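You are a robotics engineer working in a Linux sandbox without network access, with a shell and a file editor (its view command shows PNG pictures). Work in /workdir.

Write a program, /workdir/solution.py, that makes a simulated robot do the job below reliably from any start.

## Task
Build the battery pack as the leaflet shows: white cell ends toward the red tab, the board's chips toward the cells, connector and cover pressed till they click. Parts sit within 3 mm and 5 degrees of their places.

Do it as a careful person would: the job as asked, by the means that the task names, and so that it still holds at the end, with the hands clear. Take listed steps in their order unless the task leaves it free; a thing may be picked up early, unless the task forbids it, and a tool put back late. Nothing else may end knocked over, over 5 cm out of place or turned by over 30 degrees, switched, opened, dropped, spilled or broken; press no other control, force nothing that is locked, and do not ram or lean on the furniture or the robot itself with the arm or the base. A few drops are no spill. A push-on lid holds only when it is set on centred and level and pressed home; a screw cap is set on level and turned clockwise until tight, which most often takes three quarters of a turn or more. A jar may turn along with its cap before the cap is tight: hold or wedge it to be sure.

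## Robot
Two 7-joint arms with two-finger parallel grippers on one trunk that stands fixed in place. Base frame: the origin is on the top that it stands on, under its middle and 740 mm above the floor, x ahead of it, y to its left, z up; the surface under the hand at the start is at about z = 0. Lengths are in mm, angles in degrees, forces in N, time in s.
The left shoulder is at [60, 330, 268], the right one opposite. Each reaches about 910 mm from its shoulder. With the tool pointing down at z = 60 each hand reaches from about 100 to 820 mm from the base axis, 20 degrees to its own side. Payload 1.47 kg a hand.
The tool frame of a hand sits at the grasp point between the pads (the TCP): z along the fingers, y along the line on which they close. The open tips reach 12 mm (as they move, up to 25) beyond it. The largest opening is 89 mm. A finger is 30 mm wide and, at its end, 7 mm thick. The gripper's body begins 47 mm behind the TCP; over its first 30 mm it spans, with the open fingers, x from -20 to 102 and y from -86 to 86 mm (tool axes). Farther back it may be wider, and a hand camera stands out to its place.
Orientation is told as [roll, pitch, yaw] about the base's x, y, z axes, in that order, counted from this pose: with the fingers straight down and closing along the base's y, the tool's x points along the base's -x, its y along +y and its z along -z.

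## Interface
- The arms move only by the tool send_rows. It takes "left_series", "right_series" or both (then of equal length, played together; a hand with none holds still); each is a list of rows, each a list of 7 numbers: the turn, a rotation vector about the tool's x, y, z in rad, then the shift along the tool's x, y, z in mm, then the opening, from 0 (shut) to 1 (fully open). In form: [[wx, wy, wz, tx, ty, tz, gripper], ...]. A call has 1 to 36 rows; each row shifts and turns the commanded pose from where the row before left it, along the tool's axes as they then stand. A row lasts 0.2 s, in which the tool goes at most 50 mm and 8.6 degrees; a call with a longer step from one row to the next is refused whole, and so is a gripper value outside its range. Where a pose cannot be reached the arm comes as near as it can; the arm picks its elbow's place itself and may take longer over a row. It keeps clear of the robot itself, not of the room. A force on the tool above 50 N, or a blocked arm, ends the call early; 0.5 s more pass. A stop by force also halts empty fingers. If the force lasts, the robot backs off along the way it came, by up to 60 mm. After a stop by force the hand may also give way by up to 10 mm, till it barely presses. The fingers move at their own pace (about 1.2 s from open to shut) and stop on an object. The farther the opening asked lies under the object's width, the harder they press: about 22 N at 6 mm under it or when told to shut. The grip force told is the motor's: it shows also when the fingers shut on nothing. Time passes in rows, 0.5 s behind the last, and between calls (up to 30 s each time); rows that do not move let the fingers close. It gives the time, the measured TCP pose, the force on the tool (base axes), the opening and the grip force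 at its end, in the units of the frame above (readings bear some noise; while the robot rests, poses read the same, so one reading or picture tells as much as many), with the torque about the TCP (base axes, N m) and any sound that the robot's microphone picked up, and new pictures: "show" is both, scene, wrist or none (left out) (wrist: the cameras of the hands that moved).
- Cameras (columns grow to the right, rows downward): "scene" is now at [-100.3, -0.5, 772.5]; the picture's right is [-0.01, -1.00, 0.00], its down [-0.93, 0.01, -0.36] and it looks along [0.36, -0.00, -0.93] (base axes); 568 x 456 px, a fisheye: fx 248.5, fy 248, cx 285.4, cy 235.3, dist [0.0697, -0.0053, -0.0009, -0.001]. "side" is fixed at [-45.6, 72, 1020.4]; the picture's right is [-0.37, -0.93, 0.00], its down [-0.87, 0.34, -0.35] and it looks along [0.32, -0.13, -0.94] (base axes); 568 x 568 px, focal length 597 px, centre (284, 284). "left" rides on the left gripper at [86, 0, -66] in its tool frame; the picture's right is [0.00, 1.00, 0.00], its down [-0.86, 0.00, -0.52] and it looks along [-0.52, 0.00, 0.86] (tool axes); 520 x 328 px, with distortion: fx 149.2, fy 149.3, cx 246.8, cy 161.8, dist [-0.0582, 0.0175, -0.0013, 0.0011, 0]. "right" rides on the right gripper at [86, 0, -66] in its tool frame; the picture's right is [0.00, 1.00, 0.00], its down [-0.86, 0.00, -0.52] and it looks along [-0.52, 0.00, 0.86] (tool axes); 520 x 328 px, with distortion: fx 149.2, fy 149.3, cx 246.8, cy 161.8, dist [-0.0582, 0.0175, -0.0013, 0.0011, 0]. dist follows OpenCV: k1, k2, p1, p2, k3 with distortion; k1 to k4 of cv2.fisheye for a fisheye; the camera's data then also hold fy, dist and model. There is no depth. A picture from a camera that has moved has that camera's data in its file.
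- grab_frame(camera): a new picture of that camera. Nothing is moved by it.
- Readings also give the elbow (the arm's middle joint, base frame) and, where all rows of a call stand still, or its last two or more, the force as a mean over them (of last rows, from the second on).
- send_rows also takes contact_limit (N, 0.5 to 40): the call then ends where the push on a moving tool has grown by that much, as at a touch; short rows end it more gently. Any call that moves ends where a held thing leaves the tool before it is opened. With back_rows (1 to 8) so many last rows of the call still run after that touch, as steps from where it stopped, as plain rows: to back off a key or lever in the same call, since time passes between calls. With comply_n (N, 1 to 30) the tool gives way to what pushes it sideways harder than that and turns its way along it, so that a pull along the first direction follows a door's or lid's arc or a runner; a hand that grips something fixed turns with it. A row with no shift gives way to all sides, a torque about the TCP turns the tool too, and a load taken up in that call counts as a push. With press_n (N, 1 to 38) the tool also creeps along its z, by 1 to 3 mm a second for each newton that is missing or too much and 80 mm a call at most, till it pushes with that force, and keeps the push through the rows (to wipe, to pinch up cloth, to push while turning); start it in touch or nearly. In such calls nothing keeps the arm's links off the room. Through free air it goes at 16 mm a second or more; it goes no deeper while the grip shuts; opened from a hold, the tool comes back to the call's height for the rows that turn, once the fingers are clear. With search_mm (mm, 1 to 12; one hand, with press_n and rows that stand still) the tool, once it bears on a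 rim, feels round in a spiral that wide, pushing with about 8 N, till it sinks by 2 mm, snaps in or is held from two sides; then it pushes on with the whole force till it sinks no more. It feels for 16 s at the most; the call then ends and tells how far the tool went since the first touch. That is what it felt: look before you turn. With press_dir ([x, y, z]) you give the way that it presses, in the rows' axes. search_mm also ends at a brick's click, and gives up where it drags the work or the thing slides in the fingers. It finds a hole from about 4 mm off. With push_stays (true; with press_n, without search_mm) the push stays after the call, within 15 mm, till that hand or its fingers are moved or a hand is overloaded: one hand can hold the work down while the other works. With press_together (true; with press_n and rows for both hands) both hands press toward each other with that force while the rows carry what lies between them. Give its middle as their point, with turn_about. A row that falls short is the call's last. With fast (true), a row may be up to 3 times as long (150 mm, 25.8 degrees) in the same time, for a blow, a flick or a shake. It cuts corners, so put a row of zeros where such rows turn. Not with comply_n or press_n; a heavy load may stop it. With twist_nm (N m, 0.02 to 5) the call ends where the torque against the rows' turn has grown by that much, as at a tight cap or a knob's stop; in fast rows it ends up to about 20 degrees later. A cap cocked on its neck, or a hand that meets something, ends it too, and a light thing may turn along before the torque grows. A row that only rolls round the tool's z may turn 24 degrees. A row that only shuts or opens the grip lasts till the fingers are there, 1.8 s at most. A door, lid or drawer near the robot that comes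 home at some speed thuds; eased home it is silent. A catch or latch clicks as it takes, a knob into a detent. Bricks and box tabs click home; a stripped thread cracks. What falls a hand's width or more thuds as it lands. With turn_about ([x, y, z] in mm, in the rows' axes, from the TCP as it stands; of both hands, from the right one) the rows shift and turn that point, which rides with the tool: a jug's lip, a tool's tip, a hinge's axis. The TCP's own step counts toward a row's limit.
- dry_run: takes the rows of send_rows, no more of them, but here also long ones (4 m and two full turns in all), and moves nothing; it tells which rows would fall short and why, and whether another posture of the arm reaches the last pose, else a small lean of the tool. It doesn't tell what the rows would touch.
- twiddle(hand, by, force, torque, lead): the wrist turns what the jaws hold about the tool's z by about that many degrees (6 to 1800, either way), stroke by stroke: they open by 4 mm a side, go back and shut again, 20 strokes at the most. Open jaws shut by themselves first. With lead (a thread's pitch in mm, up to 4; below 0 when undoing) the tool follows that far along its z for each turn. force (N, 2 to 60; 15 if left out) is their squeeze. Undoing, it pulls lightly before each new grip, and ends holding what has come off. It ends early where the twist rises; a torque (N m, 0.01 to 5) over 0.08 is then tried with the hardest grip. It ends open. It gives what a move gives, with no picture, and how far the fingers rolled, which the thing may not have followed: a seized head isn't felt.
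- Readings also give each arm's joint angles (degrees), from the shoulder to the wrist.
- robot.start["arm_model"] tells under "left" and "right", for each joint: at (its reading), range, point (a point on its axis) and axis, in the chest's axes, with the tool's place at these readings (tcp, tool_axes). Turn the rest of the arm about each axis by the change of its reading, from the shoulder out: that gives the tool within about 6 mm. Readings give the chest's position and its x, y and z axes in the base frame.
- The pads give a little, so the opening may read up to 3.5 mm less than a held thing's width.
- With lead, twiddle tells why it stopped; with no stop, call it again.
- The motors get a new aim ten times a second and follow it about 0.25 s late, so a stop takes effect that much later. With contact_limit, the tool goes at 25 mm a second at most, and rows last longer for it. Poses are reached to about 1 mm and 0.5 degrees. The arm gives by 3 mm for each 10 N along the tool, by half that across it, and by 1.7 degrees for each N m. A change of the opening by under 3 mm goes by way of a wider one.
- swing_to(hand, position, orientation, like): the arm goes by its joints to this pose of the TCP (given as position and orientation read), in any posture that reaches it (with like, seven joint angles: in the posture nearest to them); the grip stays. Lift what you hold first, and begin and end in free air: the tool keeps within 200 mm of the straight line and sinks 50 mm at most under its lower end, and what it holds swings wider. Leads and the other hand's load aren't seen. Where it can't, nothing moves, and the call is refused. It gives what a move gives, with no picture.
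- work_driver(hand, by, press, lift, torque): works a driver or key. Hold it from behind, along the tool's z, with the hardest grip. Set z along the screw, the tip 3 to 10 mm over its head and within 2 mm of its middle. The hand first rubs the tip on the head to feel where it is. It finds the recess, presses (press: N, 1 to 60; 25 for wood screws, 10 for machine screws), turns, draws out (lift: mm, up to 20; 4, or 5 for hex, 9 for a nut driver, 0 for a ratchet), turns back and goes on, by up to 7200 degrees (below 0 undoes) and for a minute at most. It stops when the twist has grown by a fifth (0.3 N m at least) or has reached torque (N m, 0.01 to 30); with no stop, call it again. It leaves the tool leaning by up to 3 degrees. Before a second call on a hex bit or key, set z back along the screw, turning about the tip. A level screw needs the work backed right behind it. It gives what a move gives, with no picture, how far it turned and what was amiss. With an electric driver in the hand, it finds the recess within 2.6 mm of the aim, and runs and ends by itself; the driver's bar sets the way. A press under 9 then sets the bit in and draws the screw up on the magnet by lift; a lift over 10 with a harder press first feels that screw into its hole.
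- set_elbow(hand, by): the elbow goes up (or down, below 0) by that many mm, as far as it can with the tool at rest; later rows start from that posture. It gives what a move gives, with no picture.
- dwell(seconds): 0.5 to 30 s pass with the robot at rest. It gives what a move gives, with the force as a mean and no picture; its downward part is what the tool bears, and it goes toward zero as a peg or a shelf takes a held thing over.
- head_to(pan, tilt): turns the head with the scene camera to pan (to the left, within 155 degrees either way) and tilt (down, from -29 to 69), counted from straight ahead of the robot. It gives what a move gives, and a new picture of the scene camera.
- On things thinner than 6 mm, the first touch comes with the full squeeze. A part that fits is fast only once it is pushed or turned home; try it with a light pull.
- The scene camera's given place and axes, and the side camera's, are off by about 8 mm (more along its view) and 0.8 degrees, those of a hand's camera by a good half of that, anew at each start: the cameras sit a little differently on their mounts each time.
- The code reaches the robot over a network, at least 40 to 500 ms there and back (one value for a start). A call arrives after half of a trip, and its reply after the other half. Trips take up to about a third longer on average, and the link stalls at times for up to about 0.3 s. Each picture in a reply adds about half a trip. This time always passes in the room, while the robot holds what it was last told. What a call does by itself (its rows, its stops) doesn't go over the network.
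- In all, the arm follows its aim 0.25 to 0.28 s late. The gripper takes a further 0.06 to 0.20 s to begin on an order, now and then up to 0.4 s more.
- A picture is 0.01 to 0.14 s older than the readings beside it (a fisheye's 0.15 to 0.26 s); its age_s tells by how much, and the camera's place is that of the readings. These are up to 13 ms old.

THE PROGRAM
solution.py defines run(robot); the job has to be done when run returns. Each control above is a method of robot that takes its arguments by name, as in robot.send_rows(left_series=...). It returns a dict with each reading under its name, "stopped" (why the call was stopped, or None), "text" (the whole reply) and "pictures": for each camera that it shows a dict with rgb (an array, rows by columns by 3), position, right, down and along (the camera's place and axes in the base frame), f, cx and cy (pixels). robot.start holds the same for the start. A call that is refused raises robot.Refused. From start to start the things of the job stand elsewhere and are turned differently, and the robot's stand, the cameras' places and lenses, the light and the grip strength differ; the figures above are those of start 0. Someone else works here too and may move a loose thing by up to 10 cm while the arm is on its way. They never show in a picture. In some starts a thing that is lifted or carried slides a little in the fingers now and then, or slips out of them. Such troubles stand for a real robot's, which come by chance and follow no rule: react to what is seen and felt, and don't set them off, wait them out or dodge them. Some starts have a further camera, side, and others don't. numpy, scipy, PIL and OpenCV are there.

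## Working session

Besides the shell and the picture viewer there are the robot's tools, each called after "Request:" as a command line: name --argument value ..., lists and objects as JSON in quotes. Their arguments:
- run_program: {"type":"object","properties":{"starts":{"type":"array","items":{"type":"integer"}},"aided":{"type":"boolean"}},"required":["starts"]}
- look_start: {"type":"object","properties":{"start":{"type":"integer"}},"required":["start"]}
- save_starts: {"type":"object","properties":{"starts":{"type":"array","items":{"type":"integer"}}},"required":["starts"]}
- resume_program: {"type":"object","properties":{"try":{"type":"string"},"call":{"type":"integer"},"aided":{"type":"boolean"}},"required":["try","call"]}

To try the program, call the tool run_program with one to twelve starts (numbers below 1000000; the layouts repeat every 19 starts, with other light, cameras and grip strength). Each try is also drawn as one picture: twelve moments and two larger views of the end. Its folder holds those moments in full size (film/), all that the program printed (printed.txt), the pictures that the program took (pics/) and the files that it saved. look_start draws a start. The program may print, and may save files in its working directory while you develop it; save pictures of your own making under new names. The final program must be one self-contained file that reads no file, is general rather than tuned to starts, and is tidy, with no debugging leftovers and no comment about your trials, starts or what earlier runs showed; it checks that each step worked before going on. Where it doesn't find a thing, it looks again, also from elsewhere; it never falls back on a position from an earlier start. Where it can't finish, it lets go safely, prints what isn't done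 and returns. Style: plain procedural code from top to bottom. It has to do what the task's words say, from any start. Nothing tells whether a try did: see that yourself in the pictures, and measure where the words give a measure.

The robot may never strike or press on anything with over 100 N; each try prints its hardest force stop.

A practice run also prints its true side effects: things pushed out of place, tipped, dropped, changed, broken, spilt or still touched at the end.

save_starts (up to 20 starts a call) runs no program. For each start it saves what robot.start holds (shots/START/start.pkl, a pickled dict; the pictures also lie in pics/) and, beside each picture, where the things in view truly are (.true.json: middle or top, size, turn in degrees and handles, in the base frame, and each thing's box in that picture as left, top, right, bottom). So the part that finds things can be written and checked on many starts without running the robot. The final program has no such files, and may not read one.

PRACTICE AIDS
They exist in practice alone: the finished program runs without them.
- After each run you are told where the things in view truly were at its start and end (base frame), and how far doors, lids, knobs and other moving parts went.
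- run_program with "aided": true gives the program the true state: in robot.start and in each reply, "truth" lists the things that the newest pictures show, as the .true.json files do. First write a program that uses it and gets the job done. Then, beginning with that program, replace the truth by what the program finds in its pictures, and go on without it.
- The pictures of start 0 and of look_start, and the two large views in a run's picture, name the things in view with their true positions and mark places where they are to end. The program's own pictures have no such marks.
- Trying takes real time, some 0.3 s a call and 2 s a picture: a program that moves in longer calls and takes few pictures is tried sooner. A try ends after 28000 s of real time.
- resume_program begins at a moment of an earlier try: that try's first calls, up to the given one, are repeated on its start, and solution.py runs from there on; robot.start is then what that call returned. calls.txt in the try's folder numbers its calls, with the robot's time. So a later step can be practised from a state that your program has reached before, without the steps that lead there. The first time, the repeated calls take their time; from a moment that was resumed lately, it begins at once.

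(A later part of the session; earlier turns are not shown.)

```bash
    shell.update(pose=trial['pose'], rough=False)
    MOUNT[hand] = inverse(views[0]['carrier']) @ views[0]['pose']


# ---------------------------------------------------------------- handling

def lower(hand, pose, limit):
    """Go down gently till the pose is reached or something pushes back. Tells how far from it the tool stopped."""
    move(hand, pose, step=3, contact_limit=limit)
    return apart(tool(hand), pose)


def press(hand, force):
    """Press down with a steady force. Tells the TCP's height then."""
    move(hand, AIM[hand], rest=4, press_n=force)
    AIM[hand] = at_height(AIM[hand], tool(hand)[2, 3])
    return tool(hand)[2, 3]


def check_held(hand):
    """Make sure that what the hand should hold is still there."""
    if hand in HELD:
        thing, pose = HELD[hand]
        if width(hand) < max(np.abs(pose[1, :3]) @ SIZE[thing['kind']] - 6, 0.7):
            del HELD[hand]
            thing['pose'] = tool(hand) @ pose
            NOW['lost'] = thing
            raise Setback(f'the {thing["kind"]} is not in the hand')


def carry(hand, posture):
    try:
        travel(hand, posture)
    finally:
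        check_held(hand)


def grip_and_lift(hand, thing, pose):
    """Shut the fingers on a thing that has this pose in the tool frame, and lift it."""
    set_opening(hand, 0)
    forget(thing)
    HELD[hand] = thing, pose
    check_held(hand)
    rise(hand, HOVER)
    check_held(hand)


def pick(way, upright=False):
    """Look at a thing from close by, grip it and lift it."""
    hand, thing, grip = way['hand'], way['thing'], way['grip']
    use(hand)
    set_opening(hand, grip['opening'])
    travel(hand, way['above'])
    before = thing['pose']
    if 'slot' in thing:
        look_closely(hand, the('holder'))
        thing['pose'] = the('holder')['pose'] @ level(*thing['slot'][1], thing['slot'][2])
    else:
        look_closely(hand, thing)
    pose = thing['pose'] @ grip['pose']
    if apart(before, thing['pose']) > 12 or np.linalg.norm(turn_between(before, thing['pose'])) > 15:
        raise Setback(f'the {thing["kind"]} lies otherwise than it seemed')
    if approach(hand, pose, grip['opening'], [thing]) is None:
        raise Setback(f'there is no room for the fingers at the {thing["kind"]}')
    if not move(hand, shift(z=24) @ pose) or lower(hand, pose, 6) > 2.5:
        BARRED.append((hand, way['above']))
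        raise Setback(f'the fingers did not get down to the {thing["kind"]}')
    if 'slot' in thing:
        LOAD['holder'].remove(thing['slot'])
    grip_and_lift(hand, thing, inverse(grip['upright' if upright else 'pose']))


def check_cell(hand):
    """See at which finger the white end of a held cell is."""
    view, (thing, pose) = look(hand), HELD[hand]
    check_held(hand)
    near = apply(tool(hand) @ pose, [0, 0, 0])
    near += 9 * (view['pose'][:3, 3] - near) / math.dist(view['pose'][:3, 3], near)
    along = np.outer(np.arange(24, 30), (tool(hand) @ pose)[:3, 0])
    if sample(view, layer(view, 'green'), near + along).sum() > sample(view, layer(view, 'green'), near - along).sum():
        HELD[hand] = thing, pose @ turn('z', 180)


def let_go(hand, opening):
    thing, pose = HELD.pop(hand)
    thing['pose'] = tool(hand) @ pose
    set_opening(hand, opening)
    return thing


def spot_way(hand, thing, grip, opening, margin, suits=lambda spot: True):
    """A way to put a thing on a free spot that suits: the posture above it and the tool's pose there, or None."""
    for spot in free_spots(thing, margin)[:400]:
        found = approach(hand, spot @ grip, opening, [thing])
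        if found and found[0] < 9 and suits(spot):
            return found[1], spot @ grip
    return None


def set_down(hand, spot, opening):
    """Carry the held thing to a spot and leave it there."""
    carry(hand, spot[0])
    move(hand, shift(z=18) @ spot[1])
    lower(hand, shift(z=-2) @ spot[1], 4)
    check_held(hand)
    thing = let_go(hand, opening)
    thing['pose'] = level(*thing['pose'][:2, 3], SIZE[thing['kind']][2] / 2, heading(thing['pose'][:3, 0]))
    thing.pop('slot', None)
    THINGS.append(thing)
    rise(hand, HOVER)


def put_aside(way, margin, suits):
    """Take a thing to a free spot of the table that suits. Tells whether there is one."""
    hand, grip = way['hand'], way['grip']
    spot = spot_way(hand, way['thing'], grip['pose'], grip['opening'], margin, suits)
    if spot:
        pick(way)
        set_down(hand, spot, grip['opening'])
    return bool(spot)


def put_away(hand):
    """Lay down whatever the hand holds."""
    thing, pose = HELD[hand]
    thing['pose'], opening = tool(hand) @ pose, min(width(hand) + 12, 88)
    for margin in (30, 8):
        spot = spot_way(hand, thing, inverse(pose), opening, margin)
        if spot:
            return set_down(hand, spot, opening)
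    raise Setback(f'there is no room to lay the {thing["kind"]} down')


# ---------------------------------------------------------------- building

def fetch(seat):
    """Get a part for a seat into a hand that can put it in; an awkward one is first put where that is easy."""
    kind = seat[0]
    things = of_kind(kind) + [{'kind': kind, 'pose': the('holder')['pose'] @ level(*slot[1], slot[2]), 'slot': slot}
                              for slot in LOAD['holder'] if slot[0] == kind]
    if not things:
        search([kind])
        raise Setback(f'no {kind} is at hand')
    way = direct_way(things, seat)
    if kind == 'cell' and way['cost'] > 6:
        way = direct_way(things, seat, (0, 15, -15, 30, -30, 45, -45))
    if way['cost'] > 14:
        for other in pick_ways([thing for thing in things if 'slot' not in thing], fetching_grips(kind))[:1]:
            if other['cost'] < way['cost'] - 5 and put_aside(
                    other, 40, lambda spot: direct_way([{'kind': kind, 'pose': spot}], seat)['cost'] < 10):
                return
    if way['cost'] == math.inf:
        BARRED.clear()
        lose_sight(the('holder') if 'slot' in things[0] else things[0])
    pick(way, upright=True)
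    if kind == 'cell':
        check_cell(way['hand'])


def lay_cell(hand, seat, pose):
    """Let a cell down between its plates as far as the fingers go, let it drop home and see that it lies right."""
    like = posture_of(hand)
    move(hand, shift(z=20) @ pose)
    if lower(hand, shift(z=12.3) @ pose, 6) > 4:
        raise Setback('something is in the way of the cell')
    check_held(hand)
    cell = let_go(hand, GRIP['cell'][3])
    rise(hand, HOVER)
    view = watch_shell(hand, like)
    home = cell['pose'] = the('shell')['pose'] @ shift(*seat[1])
    if not track(view, cell, (4, 1)) or apart(cell['pose'], home) > 3.5:
        NOW['lost'] = cell
        raise Setback('the cell did not drop into its bay')


def slot_in(hand, kind, pose, clicks):
    """Push the held part down into its seat, a little to the sides if it rides on a rim."""
    for x, y in ((0, 0), (0, 1), (0, -1), (1.5, 0), (-1.5, 0), (3, 0), (-3, 0)):
        move(hand, shift(z=17) @ pose @ shift(x, y))
        check_held(hand)
        lower(hand, shift(z=-6) @ pose @ shift(x, y), 8)
        short = press(hand, 18 if kind == 'cover' else 6) - pose[2, 3]
        check_held(hand)
        if NOW['clicks'] > clicks or (kind != 'cover' and abs(short) < (3 if kind == 'connector' else 5)):
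            return
        if short < 0:
            break
    raise Setback(f'the {kind} does not go into its seat')


def press_home(hand, seat, clicks):
    """Press on a part with shut fingers. Tells how far its top stands above where it should be, and if it holds."""
    kind, middle, _ = seat
    top = (the('shell')['pose'] @ shift(*middle))[2, 3] + SIZE[kind][2] / 2
    pose = at_height(AIM[hand], top + tip_reach(0))
    move(hand, shift(z=13) @ pose)
    set_opening(hand, 0)
    lower(hand, shift(z=-5) @ pose, 4)
    for force in (6, 14, 24, 34) if kind in ('connector', 'cover') else (5, 14):
        excess = press(hand, force) - pose[2, 3]
        home = NOW['clicks'] > clicks if kind in ('connector', 'cover') else excess < 1.5
        if home or not -2.5 < excess < 5:
            break
    move(hand, shift(z=13) @ pose, step=5)
    return excess, home


def insert(hand, seat):
    """Look at the shell, put the held part into its seat and make sure that it is home."""
    kind, (thing, held), clicks = seat[0], HELD[hand], NOW['clicks']
    way = seat_way(hand, inverse(held), seat, the('shell')['pose'])
    if way is None:
        put_away(hand)
        raise Setback(f'the {hand} hand cannot put the {kind} in')
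    watch_shell(hand, way[1])
    carry(hand, way[1])
    pose = the('shell')['pose'] @ way[2]
    move(hand, at_height(pose, HOVER))
    check_held(hand)
    if kind == 'cell':
        return lay_cell(hand, seat, pose)
    slot_in(hand, kind, pose, clicks)
    released = AIM[hand]
    let_go(hand, GRIP[kind][3])
    excess, home = press_home(hand, seat, clicks)
    if excess < -2.5:
        NOW['lost'] = thing
        raise Setback(f'the {kind} is not in its seat')
    if not home:
        set_opening(hand, GRIP[kind][3] + 3)
        lower(hand, released, 6)
        grip_and_lift(hand, thing, held)
        raise Setback(f'the {kind} did not go home')
    rise(hand, HOVER)


def fill(seat):
    """Fill one seat."""
    for _ in range(4):
        if HELD:
            insert(next(iter(HELD)), seat)
            LOAD['shell'].append((*seat[:2], seat[2][0]))
            return
        fetch(seat)
    raise Setback(f'no {seat[0]} came to hand')


def recover():
    """After a setback, raise the hands and look for a part that got away."""
    for hand in HANDS:
        rise(hand, HOVER)
        check_held(hand)
    thing = NOW.pop('lost', None)
    if thing and 'slot' in thing and math.dist(thing['pose'][:2, 3], (the('holder')['pose'] @ shift(*thing['slot'][1]))[:2, 3]) < 10 and thing['pose'][2, 3] > 16:
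        LOAD['holder'].append(thing['slot'])
    elif thing and thing['kind'] in LOOKS:
        search([thing['kind']], thing['pose'][:2, 3])


def persist(step, *arguments):
    """Do a step, and again after each setback; a part that keeps failing is laid down and taken anew."""
    for attempt in range(12):
        try:
            if attempt:
                recover()
            if attempt % 4 == 3 and HELD:
                put_away(next(iter(HELD)))
            return step(*arguments)
        except Setback as setback:
            reason = setback
    raise Failure(str(reason))


def park_both():
    for hand in HANDS:
        park(hand)


def make_room():
    """Move the shell out onto the open table if the hands cannot work well where it lies."""
    shell = the('shell')
    if not shell_is_handy(shell['pose']):
        for way in pick_ways([shell], fitting_grips('shell'))[:2]:
            if put_aside(way, 12, shell_is_handy):
                break


def prepare():
    """Find out how the room and the things stand, and how the cameras sit."""
    survey()
    for hand in HANDS:
        view_of(hand, NOW['robot'].start['pictures'][hand])
    persist(park_both)
    view = survey()
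    for kind in FIXTURES:
        notice(view, kind, (0, 0), 1000)
    search(['shell'], the('shell')['pose'][:2, 3])
    if not shell_is_handy(the('shell')['pose']):
        search(LOOKS)
        persist(make_room)
    for hand in HANDS:
        persist(calibrate, hand)
    for thing in THINGS:
        thing['rough'] = thing['kind'] != 'shell'
    search(LOOKS)


def run(robot):
    NOW.update(robot=robot, reply=robot.start, hand='right', clicks=0)
    LOAD.update(holder=list(SLOTS), shell=[])
    for hand in HANDS:
        AIM[hand], OPENING[hand] = tool(hand), 88.5
    try:
        prepare()
        for seat in SEATS:
            persist(fill, seat)
    except Failure as failure:
        print(f'Stopped: {failure}. Not built in:', ', '.join(seat[0] for seat in SEATS[len(LOAD['shell']):]))
    for hand in HANDS:
        with contextlib.suppress(Setback):
            rise(hand, HOVER)
            if hand in HELD:
                put_away(hand)
            park(hand)
E
cat > z_dev.py <<'E'


# ---------------------------------------------------------------- development only
import pickle, time
np.set_printoptions(linewidth=200, precision=1, suppress=True)
LOG = open('log.txt', 'w')
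def log(*a):
    print('%6.1f' % NOW['reply']['t'], *a, file=LOG, flush=True)
COUNT=[0]
_view_of=view_of
def view_of(camera,picture):
    COUNT[0]+=1; r=NOW['reply']
    pickle.dump({'pic':picture,'truth':r.get('truth'),'read':{k:v for k,v in r.items() if k not in('pictures','text','truth')},'cam':camera,'held':{h:(v[0]['kind'],v[1]) for h,v in HELD.items()},
      'state':pickle.dumps((THINGS,LOAD,ROOM,MOUNT,TINT,HELD,AIM,OPENING,BARRED))},open('%03d_%s.pkl'%(COUNT[0],camera),'wb'))
    return _view_of(camera,picture)
_call=call
def call(control,**a):
    try: r=_call(control,**a)
    except NOW['robot'].Refused as e:
        log('REFUSED',control,str(e)[:150],np.array(a.get('like',0)),posture_of(a.get('hand','left'))); raise
    if control=='swing_to':
        d=np.abs(posture_of(a['hand'])-a['like']).max()
        if d>3 or r['stopped']: log('  swing off',d,np.array(a['like']),posture_of(a['hand']),r['stopped'])
    elif r['stopped'] and 'contact_limit' not in a: log('  STOP',r['stopped'])
    if r.get('heard'): log('  heard',r['heard'])
    return r
_move=move
def move(hand,pose,**k):
    q=posture_of(hand); d=apart(AIM[hand],pose); ok=_move(hand,pose,**k); e=apart(tool(hand),pose)
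    if (e>2 and not NOW['reply']['stopped'] and 'press_n' not in k) or np.abs(posture_of(hand)-q).max()>8+d/3: log('  move err %.1f d %.0f'%(e,d),q,posture_of(hand))
    return ok
_travel=travel
def travel(hand,goal):
    try: _travel(hand,goal)
    except Setback:
        log('  no travel',hand,posture_of(hand),goal,gaps_of(hand,[posture_of(hand),goal],OPENING[hand],HELD.get(hand),posture_of(OTHER[hand])).ravel()); raise
class Setback(Exception):
    def __init__(s,m): super().__init__(m); log('SETBACK',m,'#%d'%COUNT[0])
def pp(P): return '(%.1f %.1f %.1f|%.1f)'%(*P[:3,3],heading(P[:3,0]))
_fit=fit
def fit(views,thing,reaches,calibrate=False):
    b=thing['pose']; r=_fit(views,thing,reaches,calibrate)
    log('    fit #%d'%COUNT[0],thing['kind'],pp(thing['pose']),'d',pp(inverse(b)@thing['pose']),(np.array(r[0])*100).astype(int),'%.0f'%r[1]); return r
def wrap_log(name,show):
    f=globals()[name]
    def g(*a,**k):
        r=f(*a,**k); log(name,show(r,*a,**k)); return r
    globals()[name]=g
def pre_log(name,show):
    f=globals()[name]
    def g(*a,**k):
        log(name,show(*a,**k)); return f(*a,**k)
    globals()[name]=g
wrap_log('press',lambda r,h,f:'%g N -> z %.1f F %s'%(f,r,NOW['reply'][h+'_wrist_force']))
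wrap_log('press_home',lambda r,h,s,c:'%s %.1f %s'%(s[0],*r))
wrap_log('lower',lambda r,h,p,l:'z %.1f of %.1f %s'%(tool(h)[2,3],p[2,3],bool(NOW['reply']['stopped'])))
wrap_log('search',lambda r,k,n=None:str({x:missing(x) for x in k if missing(x)})+' '+' '.join(t['kind'][:2]+'(%.0f,%.0f)'%tuple(t['pose'][:2,3]) for t in THINGS if t['kind'] in k))
wrap_log('measure_table',lambda r,v:str({k:int(x) for k,x in ROOM.items()}))
pre_log('pick',lambda w,upright=False:'%s %s cost %.1f grip %.1f %s %s'%(w['thing']['kind'],w['hand'],w['cost'],w['grip']['cost'],pp(w['thing']['pose']),w['above']))
pre_log('set_down',lambda h,s,o:pp(s[1]))
wrap_log('fill',lambda r,s:'DONE %d %s'%(len(LOAD['shell']),s[0]))
E
./mk.sh src/a_core.py src/b_move.py src/c_see.py src/d_plan.py src/e_job.py z_dev.py; cd ../tmp; python3 -c "exec(open('../solution.py').read())"; wc -l ../solution.py; cd ../dev; python3 - <<'E'
from layouts import *
for s in range(19):
    T=truth(s); b=[o['yaw'] for o in T if 'board' in o['name']]; h=[o['yaw'] for o in T if 'slotted' in o['name']]; print(b,h,end=' | ')
E
```

```text
1382 ../solution.py
[-97.0] [-97.0] | [-95.0] [-95.0] | [-124.0] [] | [-108.0] [] | [-97.0] [] | [-88.0] [] | [-87.0] [-87.0] | [-76.0] [-76.0] | [-109.0] [-109.0] | [-73.0] [-73.0] | [-73.0] [-73.0] | [-90.0] [] | [-97.0] [] | [-101.0] [] | [-122.0] [] | [-111.0] [-111.0] | [-94.0] [-94.0] | [-119.0] [] | [-83.0] [-83.0] | 
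```

```bash
cd /workdir/dev; wc -l src/* z_dev.py; cat mk.sh; cat src/a_core.py
```

```text
  307 src/a_core.py
  150 src/b_move.py
  293 src/c_see.py
  137 src/d_plan.py
  434 src/e_job.py
   61 z_dev.py
 1382 total
#!/bin/bash
cd /workdir/dev; cat "$@" > ../solution.py; python3 -m pyflakes ../solution.py 2>/dev/null | grep -v redefinition | head
"""Build the battery pack: four contact plates, the board, six cells, the connector, the cover.

Lengths are in mm and angles in degrees. A pose is a 4 x 4 matrix in the base frame.
"""
import contextlib
import itertools
import math

import cv2
import numpy as np
from scipy.ndimage import gaussian_filter1d, map_coordinates
from scipy.optimize import least_squares
from scipy.sparse.csgraph import dijkstra
from scipy.spatial import ConvexHull
from scipy.spatial.transform import Rotation

# ---------------------------------------------------------------- what is known beforehand

HANDS = ('right', 'left')
OTHER = {'left': 'right', 'right': 'left'}
SIDE = {'left': 1, 'right': -1}

# A thing's frame lies in its middle, with x along its length and z up; the leaflet's lies in its foot.
SIZE = {'leaflet': (193, 420, 0), 'shell': (234.4, 51.4, 12), 'cover': (240, 56, 19), 'holder': (170, 115, 4),
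        'rack': (180, 140, 4), 'plate': (40, 3, 18), 'board': (110, 2, 18), 'cell': (65, 18, 18),
        'connector': (36, 10, 16)}
FIXTURES = ('leaflet', 'shell', 'cover', 'holder', 'rack')

# How things look from above: patches (colours, weight, x, y, length, breadth), and the colours and weight of a rim.
LOOKS = {
    'leaflet': ([('pale dark green red', 1, 60, 0, 120, 420), ('pale', 0.5, 6, 0, 12, 420),
                 ('table dark green', 0.7, -8, 0, 16, 420), ('table', 0.4, 30, 235, 60, 40),
                 ('table', 0.4, 30, -235, 60, 40)], ('table', 0)),
    'shell': ([('dark green navy', 1, 0, 0, 234, 51), ('red', 0.25, 126, 0, 14, 28),
               ('dark pale', 0.15, 60, 36, 41, 21)], ('table', 0.5)),
    'cover': ([('dark', 0.4, 90, 0, 60, 56), ('dark', 0.4, -90, 0, 60, 56), ('pale', 0.4, 0, 0, 100, 32),
               ('pale dark', 0.1, 0, 0, 240, 56)], ('table', 0.4)),
    'holder': ([('pale', 1, 0, 0, 170, 115), ('navy dark table', 0.25, 0, 40, 110, 8)], ('table', 0.7)),
    'rack': ([('pale green', 1, 0, 0, 180, 140)], ('table', 0.7)),
    'cell': ([('green', 1, -4.5, 0, 56, 15), ('pale', 0.2, 28, 0, 9, 15)], ('table pale dark', 0.3)),
    'connector': ([('pale dark', 1, 0, 0, 36, 10)], ('table', 1))}

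# How a part is held: the jaws' angle to its y axis, the TCP's height over its middle, the opening before and after.
GRIP = {'plate': (0, 23, 16, 8), 'board': (0, 23, 16, 8), 'cell': (90, 18, 78, 72), 'connector': (0, 25, 26, 14),
        'cover': (0, 18.5, 72, 70), 'shell': (0, 18.5, 76, 64)}

# The leaflet's steps: the part, its middle in the shell's frame (x toward the red tab) and the ways it may point.
SEATS = ([('plate', (x, -2, 6), (90, -90)) for x in (-111, -37, 37, 111)] + [('board', (0, 21.8, 6), (0,))]
         + [('cell', (x, y, 6), (0,)) for x in (-74, 0, 74) for y in (8.5, -12.5)]
         + [('connector', (60, 39.3, 5), (0, 180)), ('cover', (0, 0, 9.5), (0, 180))])

# The holder's slots, likewise.
SLOTS = [('plate', (x, -22, 11), 90) for x in (-60, -20, 20, 60)] + [('board', (0, 40, 11), 0)]

# The right arm; the left one is its mirror image. Spheres are (link, x, y, z, radius).
SHOULDER = np.array([60., -330., 268.])
UPPER_ARM, FOREARM, WRIST_OFFSET, TOOL_LENGTH = (52.5, 0, 293), (-77.5, 0, 342.5), 76, 247
JOINT_RANGE = np.array([[-165, -105, -165, 30, -165, -85, -162], [165, 108, 165, 175, 165, 168, 162]])
ARM_SPHERES = np.array(
    [(0, 0, y, 0, 55) for y in (-40, 40)] + [(0, 0, 0, z, 62) for z in (90, 180, 260)]
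    + [(1, 0, y, 0, 58) for y in (-65, 0, 65)] + [(1, -70, y, 50, 52) for y in (-65, 0, 65)]
    + [(1, -77, 0, z, 48) for z in (130, 200, 270)] + [(2, 0, y, 0, 48) for y in (-42, 0, 42)]
    + [(3, 0, 0, z, 45) for z in (-255, -200, -150)], float)
MIRROR = np.diag([1., -1., 1., 1.])
DOWN = np.diag([-1., 1., -1., 1.])
PARKED = np.array([0., -25, 0, 95, 0, 110, 0])
HOVER = 78
RANDOM = np.random.default_rng(1)

# ---------------------------------------------------------------- what is found out on the way

NOW = {}      # the robot, its last reply, the working hand, the clicks heard
AIM = {}      # for each hand, the pose last asked for
OPENING = {}  # for each hand, the opening last asked for
HELD = {}     # for each hand that holds something, the thing and its pose in the tool frame
BARRED = []   # hands with postures that did not work
MOUNT = {}    # for each camera, its pose on what carries it
TINT = {}     # for each camera, the colour in which it sees the table
ROOM = {}     # the table's edges
THINGS = []   # what lies on the table, each with its kind and pose
LOAD = {}     # for the holder and the shell, the parts in it: (kind, middle, yaw)


# ---------------------------------------------------------------- poses

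def shift(x=0., y=0., z=0.):
    pose = np.eye(4)
    pose[:3, 3] = x, y, z
    return pose


def turn(axis, degrees):
    """The turn about the x, y or z axis; an array of angles gives an array of poses."""
    angle = np.radians(degrees)
    i, j = {'x': (1, 2), 'y': (2, 0), 'z': (0, 1)}[axis]
    pose = np.zeros(np.shape(angle) + (4, 4)) + np.eye(4)
    pose[..., i, i] = pose[..., j, j] = np.cos(angle)
    pose[..., j, i] = np.sin(angle)
    pose[..., i, j] = -np.sin(angle)
    return pose


def twist(vector, offset=(0, 0, 0)):
    """The pose made of a rotation vector in degrees and an offset."""
    pose = shift(*offset)
    pose[:3, :3] = Rotation.from_rotvec(vector, degrees=True).as_matrix()
    return pose


def level(x, y, z, yaw):
    return shift(x, y, z) @ turn('z', yaw)


def inverse(pose):
    return np.linalg.inv(pose)


def apply(pose, points):
    return np.asarray(points, float) @ pose[:3, :3].T + pose[:3, 3]


def heading(vector):
    return math.degrees(math.atan2(vector[1], vector[0]))


def wrap(degrees):
    return (degrees + 180) % 360 - 180


def turn_between(first, second):
    """The rotation vector in degrees, about the first pose's axes, that leads to the second."""
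    return Rotation.from_matrix(first[:3, :3].T @ second[:3, :3]).as_rotvec(degrees=True)


def apart(first, second):
    return float(np.linalg.norm(first[:3, 3] - second[:3, 3]))


def at_height(pose, z):
    return shift(z=z - pose[2, 3]) @ pose


# ---------------------------------------------------------------- the arms' geometry

def links(hand, postures):
    """The poses of upper arm, forearm, wrist and tool for an array of postures."""
    q = np.atleast_2d(postures).T
    upper = shift(*SHOULDER) @ turn('z', q[0]) @ turn('y', q[1]) @ turn('z', q[2])
    fore = upper @ shift(*UPPER_ARM) @ turn('y', q[3])
    wrist = fore @ shift(*FOREARM) @ turn('z', q[4]) @ turn('y', q[5])
    tool = wrist @ shift(-WRIST_OFFSET, 0, TOOL_LENGTH) @ turn('z', q[6] + 180)
    frames = np.stack([upper, fore, wrist, tool], 1)
    return MIRROR @ frames @ MIRROR if hand == 'left' else frames


def postures_for(hand, pose, rolls=None):
    """The postures that reach a pose: four for each angle of the last joint, NaN where there is none."""
    pose = shift(*-SHOULDER) @ (MIRROR @ pose @ MIRROR if hand == 'left' else pose)
    flange = pose[:3, 3] - TOOL_LENGTH * pose[:3, 2]
    if rolls is None:
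        rolls = wrap(np.arange(0, 360, 6) - heading(pose[:3, :3].T @ (flange * [1, 1, 0])))
    wrist = (pose @ turn('z', -rolls - 180))[:, :3, :3]
    centre = flange + WRIST_OFFSET * wrist[:, :, 0]
    upper, fore = np.linalg.norm(UPPER_ARM), np.linalg.norm(FOREARM)
    bent = math.atan2(UPPER_ARM[0], UPPER_ARM[2]) - math.atan2(FOREARM[0], FOREARM[2])
    found = []
    with np.errstate(invalid='ignore', divide='ignore'):
        elbow = np.degrees(np.arccos((np.sum(centre ** 2, 1) - upper ** 2 - fore ** 2) / (2 * upper * fore)) + bent)
        unbend = turn('y', -elbow)[:, :3, :3]
        local = unbend @ UPPER_ARM + FOREARM
        hinge = wrist[:, :, 1]
        radial = centre - hinge * np.sum(centre * hinge, 1)[:, None]
        length = np.linalg.norm(radial, axis=1)[:, None]
        cosine = local[:, 2:] / length
        for bend, lean in itertools.product((1, -1), (1, -1)):
            along = (cosine * radial + bend * np.sqrt(1 - cosine ** 2) * np.cross(hinge, radial)) / length
            across = (centre - local[:, 2:] * along) / local[:, :1]
            forearm = np.stack([across, np.cross(along, across), along], 2)
            a, b = forearm @ unbend, forearm.transpose(0, 2, 1) @ wrist
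            q = np.degrees([np.arctan2(lean * a[:, 1, 2], lean * a[:, 0, 2]), lean * np.arccos(a[:, 2, 2]),
                            np.arctan2(lean * a[:, 2, 1], -lean * a[:, 2, 0]), np.radians(elbow),
                            np.arctan2(-b[:, 0, 1], b[:, 1, 1]), np.arctan2(-b[:, 2, 0], b[:, 2, 2]),
                            np.radians(rolls)])
            found.append(q.T)
    return np.vstack(found)


def in_range(postures):
    return np.all((postures >= JOINT_RANGE[0]) & (postures <= JOINT_RANGE[1]), -1)


def tip_reach(opening):
    """How far the fingertips lie beyond the TCP."""
    return float(np.interp(opening, (0, 13, 27, 44, 67, 89), (24.4, 25.1, 25.2, 23.6, 19.7, 12.3)))


def hand_spheres(opening):
    """The fingers, the gripper's body and the camera as spheres (x, y, z, radius) in the tool frame."""
    tip, half = tip_reach(opening), opening / 2
    spheres = [(x, side * (half + y), tip - z, 1.5) for side in (1, -1) for x in (-13.5, -7, 0, 7, 13.5)
               for y, z in ((1.5, 1.5), (5.5, 1.5), (6, 10), (11, 22))]
    spheres += [(x, side * (half + 12), tip - 42, 10) for side in (1, -1) for x in (-7, 7)]
    spheres += [(0, side * (half / 1.5 + 36), -62, 20) for side in (1, -1)]
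    spheres += [(0, y, -105, 38) for y in (-22, 22)] + [(80, y, -72, 25) for y in (-20, 20)] + [(50, 0, -100, 28)]
    return np.array(spheres, float)


def box_spheres(size):
    """Small spheres along the edges of a box."""
    x, y, z = np.array(size) / 2
    return np.array([(a, b, c, 0.5) for a in np.linspace(-x, x, int(x / 10) + 2) for b in (-y, y) for c in (-z, z)])


def box_gap(points, pose, size):
    beyond = np.abs((points - pose[:3, 3]) @ pose[:3, :3]) - np.array(size) / 2
    return np.linalg.norm(np.maximum(beyond, 0), axis=-1) + np.minimum(beyond.max(-1), 0)


def of_kind(kind):
    return [thing for thing in THINGS if thing['kind'] == kind]


def boxes_of(thing):
    """The boxes (pose, size) that a thing fills, with what is in it."""
    kind, pose = thing['kind'], thing['pose']
    boxes = [(pose, SIZE[kind])]
    if kind == 'leaflet':
        leaning = pose @ turn('y', 27)
        boxes = [(leaning @ shift(1, 0, 149), (2, 420, 298)), (leaning @ shift(1, 0, 200), (2, 470, 240)),
                 (pose @ shift(100, 0, 0), (186, 416, 1))]
    if kind == 'shell':
        boxes += [(pose @ shift(60, 36.2, -2.2), (41.4, 21, 7.6)), (pose @ shift(125.5, 0, -5), (17, 30, 2))]
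    if kind == 'holder':
        boxes += [(pose @ level(x, y, 5, yaw), np.add(SIZE[part], (6, 6, -12))) for part, (x, y, _), yaw in SLOTS]
    return boxes + [(pose @ level(*middle, yaw), SIZE[part]) for part, middle, yaw in LOAD.get(kind, ())]


def table_gap(points, radii, skip=()):
    """The gap between spheres and the table with all that lies on it."""
    gap = points[..., 2].copy()
    low = points[..., 2] - radii < 70
    near, least = points[low], gap[low]
    for thing in THINGS:
        if thing['kind'] != 'leaflet' and not any(thing is other for other in skip):
            for pose, size in boxes_of(thing):
                least = np.minimum(least, box_gap(near, pose, size))
    gap[low] = least
    return gap - radii


def room_gap(points, radii):
    """The gap between spheres and the walls and the leaflet, which may stand anywhere along the wall till found."""
    found = of_kind('leaflet')
    foot, half = (found[0]['pose'], SIZE['leaflet'][1] / 2) if found else (shift(ROOM['front'] - 225), 1000)
    depth, across, z = np.moveaxis(apply(inverse(foot), points), -1, 0)
    beyond = np.stack([0.454 * z - 0.891 * depth, np.abs(across) - half, z - 270], -1)
    leaflet = np.linalg.norm(np.maximum(beyond, 0), axis=-1) + np.minimum(beyond.max(-1), 0)
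    return np.minimum(leaflet, np.minimum(points[..., 1] - ROOM['right'], ROOM['front'] - points[..., 0])) - radii


def body_gap(points, radii):
    """The gap between spheres and the trunk and the arms' columns."""
    x, y, z = np.moveaxis(points, -1, 0)
    gaps = [np.hypot(np.hypot(x - SHOULDER[0], np.abs(y) + SHOULDER[1]), np.maximum(z - SHOULDER[2], 0)) - 72,
            np.hypot(x, y) - 32, np.hypot(np.maximum(np.hypot(x, y) - 50, 0), np.maximum(z - 15, 0))]
    return np.min(gaps, 0) - radii


def arm_spheres(hand, postures, opening, load=None):
    """The centres and radii of the spheres that stand for an arm, its hand and what it holds."""
    tool = hand_spheres(opening)
    if load is not None:
        edges = box_spheres(SIZE[load[0]['kind']])
        tool = np.vstack([tool, np.c_[apply(load[1], edges[:, :3]), edges[:, 3]]])
    spheres = np.vstack([ARM_SPHERES, np.c_[np.full(len(tool), 3), tool]])
    frames = links(hand, postures)[:, spheres[:, 0].astype(int)]
    return np.einsum('nkij,kj->nki', frames[..., :3, :3], spheres[:, 1:4]) + frames[..., :3, 3], spheres[:, 4]


def posture_of(hand):
    return np.array(NOW['reply'][hand + '_joint angles'], float)


def gaps_of(hand, postures, opening, load=None, other=None, skip=()):
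    """For each posture, the least gaps to the room, to the robot itself and to the table's things."""
    points, radii = arm_spheres(hand, postures, opening, load)
    body = body_gap(points[:, 11:], radii[11:]).min(1)
    others, sizes = arm_spheres(OTHER[hand], PARKED if other is None else other, OPENING[OTHER[hand]])
    distance = np.linalg.norm(points[:, radii > 9, None] - others[0, sizes > 9], axis=-1)
    body = np.minimum(body, (distance - radii[radii > 9, None] - sizes[sizes > 9]).min((1, 2)))
    return np.stack([room_gap(points, radii).min(1), body, table_gap(points, radii, skip).min(1)], 1)


def strain(hand, postures):
    """How awkward postures are: 0 for a plain one; more when swivelled, stretched, near a limit or barred."""
    spare = np.minimum(postures - JOINT_RANGE[0], JOINT_RANGE[1] - postures)
    tight = np.maximum((25, 25, 25, 15, 25, 25, 25) - spare, 0)
    swivel = np.abs(postures[:, 2]) + np.abs(postures[:, 4])
    straight = np.maximum(80 - postures[:, 3], 0) / 12 + np.maximum(25 - np.abs(postures[:, 5]), 0) / 8
    barred = sum(12 * (np.abs(postures - posture).max(1) < 15) for side, posture in BARRED if side == hand)
    return swivel / 25 + np.sum(tight ** 2, 1) / 120 + straight + barred


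def nearest_posture(hand, pose, like):
    postures = postures_for(hand, pose, like[6] + np.arange(-24, 25, 2.))
    postures = postures[in_range(postures)]
    return postures[np.argmin(np.linalg.norm(postures - like, axis=1))] if len(postures) else None
```

```bash
cd /workdir/dev; cat src/b_move.py; cat z_dev.py; cat lg.py
```

```text
# ---------------------------------------------------------------- moving

class Setback(Exception):
    """A step did not work; it may be tried again."""


class Failure(Exception):
    """The job cannot be finished."""


def call(control, **arguments):
    NOW['reply'] = getattr(NOW['robot'], control)(**arguments)
    NOW['clicks'] += any(word in str(NOW['reply'].get('heard')) for word in ('snap', 'click'))
    return NOW['reply']


def tool(hand):
    pose = shift(*NOW['reply'][hand + '_position'])
    pose[:3, :3] = Rotation.from_euler('xyz', NOW['reply'][hand + '_orientation'], degrees=True).as_matrix()
    return pose @ DOWN


def width(hand):
    return NOW['reply'][hand + '_width']


def move(hand, pose, step=20, rest=0, **options):
    """Go straight to a pose and then rest for some rows. Tells whether the move ran to its end."""
    start, vector = AIM[hand], turn_between(AIM[hand], pose)
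    count = min(max(1, math.ceil(apart(start, pose) / step), math.ceil(np.linalg.norm(vector) / 6)), 36 - rest)
    gripper = min(1., (OPENING[hand] + 0.5) / 89) if OPENING[hand] else 0.
    rows = []
    for i in range(count):
        axes = (start @ twist(vector * i / count))[:3, :3]
        offset = axes.T @ (pose[:3, 3] - start[:3, 3]) / count
        rows.append([*np.radians(vector / count).tolist(), *offset.tolist(), gripper])
    reply = call('send_rows', **{hand + '_series': rows + [[0.] * 6 + [gripper]] * rest}, **options)
    whole = not reply['stopped'] and apart(tool(hand), pose) < 6
    AIM[hand] = pose if whole else tool(hand)
    return whole


def set_opening(hand, opening):
    if opening != OPENING[hand]:
        OPENING[hand] = opening
        move(hand, AIM[hand])


def rise(hand, height):
    """Go straight up, gently at first."""
    if AIM[hand][2, 3] < height - 25:
        move(hand, shift(z=12) @ AIM[hand], step=5)
    if AIM[hand][2, 3] < height - 2:
        move(hand, at_height(AIM[hand], height))


def stops_between(hand, start, goal):
    """Postures that may serve on the way: raised ones, plain ones and a scatter of others."""
    stops = [start, goal]
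    for posture, height in itertools.product((start, goal), (40, 130)):
        stops.append(nearest_posture(hand, shift(z=height) @ links(hand, posture)[0, 3], posture))
    for posture in np.linspace(start, goal, 3):
        place = links(hand, posture)[0, 3, :2, 3]
        bearing = heading((place[0] - SHOULDER[0], -SIDE[hand] * place[1] - SHOULDER[1]))
        stops += [np.array([bearing, lean, 0, 125, 0, 55 - lean, posture[6]]) for lean in (10, -15)]
    scatter = np.linspace(start, goal, 150) + RANDOM.normal((0, -10, 0, -15, 0, 0, 0), 22, (150, 7))
    return np.array([stop for stop in stops if stop is not None] + list(scatter[in_range(scatter)]))


def route(hand, goal, direct):
    """The shortest chain of postures that leads to the goal through free air."""
    def gaps(postures):
        return gaps_of(hand, postures, OPENING[hand], HELD.get(hand), posture_of(OTHER[hand]))

    def clear(postures):
        away = np.abs(postures[:, None] - ends).max(-1)[..., None]
        return np.all(gaps(postures) >= np.minimum((25, 10, 14), (end_gaps - 3 + away / 4).min(1)), 1)

    ends = np.array([posture_of(hand), goal])
    end_gaps = gaps(ends)
    if end_gaps[1].min() < -3:
        return []
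    stops = stops_between(hand, *ends)
    stops = stops[clear(stops)]
    poses = links(hand, stops)[:, 3]
    spans = np.abs(stops[:, None] - stops).max(-1) + 30 + 100 * (1 + poses[:, 2, 2])
    spans[0, 1] *= direct
    checked = set()
    for _ in range(500):
        before = dijkstra(spans, indices=0, return_predecessors=True)[1]
        if before[1] < 0:
            break
        chain = [1]
        while chain[0]:
            chain.insert(0, before[chain[0]])
        for a, b in zip(chain, chain[1:]):
            leg = np.linspace(stops[a], stops[b], int(np.abs(stops[a] - stops[b]).max() / 4) + 3)
            if (a, b) not in checked and not np.all(clear(leg)):
                spans[a, b] = spans[b, a] = 0
                break
            checked.add((a, b))
        else:
            return stops[chain[1:]]
    return []


def swing(hand, posture):
    """Turn the joints evenly to a posture, in parts where the tool would stray far from the straight line."""
    postures = np.linspace(posture_of(hand), posture, 11)
    poses = links(hand, postures)[:, 3]
    path, pose = poses[:, :3, 3], poses[-1]
    stray = np.linalg.norm(path - np.linspace(path[0], path[-1], 11), axis=1).max()
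    if stray > 150 or path[:, 2].min() < min(path[0, 2], path[-1, 2]) - 35:
        swing(hand, postures[5])
        return swing(hand, posture)
    angles = Rotation.from_matrix((pose @ DOWN)[:3, :3]).as_euler('xyz', degrees=True)
    reply = call('swing_to', hand=hand, position=pose[:3, 3].tolist(), orientation=angles.tolist(),
                 like=posture.tolist())
    AIM[hand] = tool(hand) if reply['stopped'] else pose
    if reply['stopped']:
        raise Setback(f'the {hand} arm was stopped on its way: {reply["stopped"]}')


def travel(hand, goal):
    """Swing the arm to a posture by a way that is clear."""
    for attempt in range(4):
        if np.abs(posture_of(hand) - goal).max() < 1:
            return
        with contextlib.suppress(NOW['robot'].Refused):
            chain = route(hand, goal, attempt == 0)
            for posture in chain:
                swing(hand, posture)
            if len(chain):
                return
    BARRED.append((hand, goal))
    raise Setback(f'the {hand} arm finds no way')


def park(hand):
    if np.abs(posture_of(hand) - PARKED)[:6].max() > 5:
        rise(hand, HOVER)
        travel(hand, np.r_[PARKED[:6], np.clip(posture_of(hand)[6], -120, 120)])


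def use(hand):
    """Make this the working hand, with the other one out of its way."""
    park(OTHER[hand])
    NOW['hand'] = hand


# ---------------------------------------------------------------- development only
import pickle, time
np.set_printoptions(linewidth=200, precision=1, suppress=True)
LOG = open('log.txt', 'w')
def log(*a):
    print('%6.1f' % NOW['reply']['t'], *a, file=LOG, flush=True)
COUNT=[0]
_view_of=view_of
def view_of(camera,picture):
    COUNT[0]+=1; r=NOW['reply']
    pickle.dump({'pic':picture,'truth':r.get('truth'),'read':{k:v for k,v in r.items() if k not in('pictures','text','truth')},'cam':camera,'held':{h:(v[0]['kind'],v[1]) for h,v in HELD.items()},
      'state':pickle.dumps((THINGS,LOAD,ROOM,MOUNT,TINT,HELD,AIM,OPENING,BARRED))},open('%03d_%s.pkl'%(COUNT[0],camera),'wb'))
    return _view_of(camera,picture)
_call=call
def call(control,**a):
    try: r=_call(control,**a)
    except NOW['robot'].Refused as e:
        log('REFUSED',control,str(e)[:150],np.array(a.get('like',0)),posture_of(a.get('hand','left'))); raise
    if control=='swing_to':
        d=np.abs(posture_of(a['hand'])-a['like']).max()
        if d>3 or r['stopped']: log('  swing off',d,np.array(a['like']),posture_of(a['hand']),r['stopped'])
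    elif r['stopped'] and 'contact_limit' not in a: log('  STOP',r['stopped'])
    if r.get('heard'): log('  heard',r['heard'])
    return r
_move=move
def move(hand,pose,**k):
    q=posture_of(hand); d=apart(AIM[hand],pose); ok=_move(hand,pose,**k); e=apart(tool(hand),pose)
    if (e>2 and not NOW['reply']['stopped'] and 'press_n' not in k) or np.abs(posture_of(hand)-q).max()>8+d/3: log('  move err %.1f d %.0f'%(e,d),q,posture_of(hand))
    return ok
_travel=travel
def travel(hand,goal):
    try: _travel(hand,goal)
    except Setback:
        log('  no travel',hand,posture_of(hand),goal,gaps_of(hand,[posture_of(hand),goal],OPENING[hand],HELD.get(hand),posture_of(OTHER[hand])).ravel()); raise
class Setback(Exception):
    def __init__(s,m): super().__init__(m); log('SETBACK',m,'#%d'%COUNT[0])
def pp(P): return '(%.1f %.1f %.1f|%.1f)'%(*P[:3,3],heading(P[:3,0]))
_fit=fit
def fit(views,thing,reaches,calibrate=False):
    b=thing['pose']; r=_fit(views,thing,reaches,calibrate)
    log('    fit #%d'%COUNT[0],thing['kind'],pp(thing['pose']),'d',pp(inverse(b)@thing['pose']),(np.array(r[0])*100).astype(int),'%.0f'%r[1]); return r
def wrap_log(name,show):
    f=globals()[name]
    def g(*a,**k):
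        r=f(*a,**k); log(name,show(r,*a,**k)); return r
    globals()[name]=g
def pre_log(name,show):
    f=globals()[name]
    def g(*a,**k):
        log(name,show(*a,**k)); return f(*a,**k)
    globals()[name]=g
wrap_log('press',lambda r,h,f:'%g N -> z %.1f F %s'%(f,r,NOW['reply'][h+'_wrist_force']))
wrap_log('press_home',lambda r,h,s,c:'%s %.1f %s'%(s[0],*r))
wrap_log('lower',lambda r,h,p,l:'z %.1f of %.1f %s'%(tool(h)[2,3],p[2,3],bool(NOW['reply']['stopped'])))
wrap_log('search',lambda r,k,n=None:str({x:missing(x) for x in k if missing(x)})+' '+' '.join(t['kind'][:2]+'(%.0f,%.0f)'%tuple(t['pose'][:2,3]) for t in THINGS if t['kind'] in k))
wrap_log('measure_table',lambda r,v:str({k:int(x) for k,x in ROOM.items()}))
pre_log('pick',lambda w,upright=False:'%s %s cost %.1f grip %.1f %s %s'%(w['thing']['kind'],w['hand'],w['cost'],w['grip']['cost'],pp(w['thing']['pose']),w['above']))
pre_log('set_down',lambda h,s,o:pp(s[1]))
wrap_log('fill',lambda r,s:'DONE %d %s'%(len(LOAD['shell']),s[0]))
import sys,re,glob
pat=sys.argv[2]; n=int(sys.argv[3]) if len(sys.argv)>3 else 6; w=int(sys.argv[4]) if len(sys.argv)>4 else 170
for f in sorted(glob.glob(f'/workdir/runs/{sys.argv[1]}*/log.txt'),key=lambda f:int(re.search(r'start(\d+)',f)[1])):
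    s=re.search(r'start(\d+)',f)[1]; seen=set(); k=0
    for l in open(f):
        if not re.search(pat,l): continue
        l=re.sub(r'\[[^\]]*\]',lambda m:re.sub(r'-?\d+\.\d*',lambda v:'%.0f'%float(v[0]),m[0]) if m[0].count('.')>4 else m[0],l)
        l=re.sub(r'(\.\d)\d+',r'\1',re.sub(r' +',' ',l)).strip().replace('[ ','[').replace(' ]',']'); key=l.split(' ',1)[1][:48]
        if key in seen: continue
        seen.add(key); k+=1
        if k<=n: print(f'{s}(L{int(s)%19})',l[:w])
```

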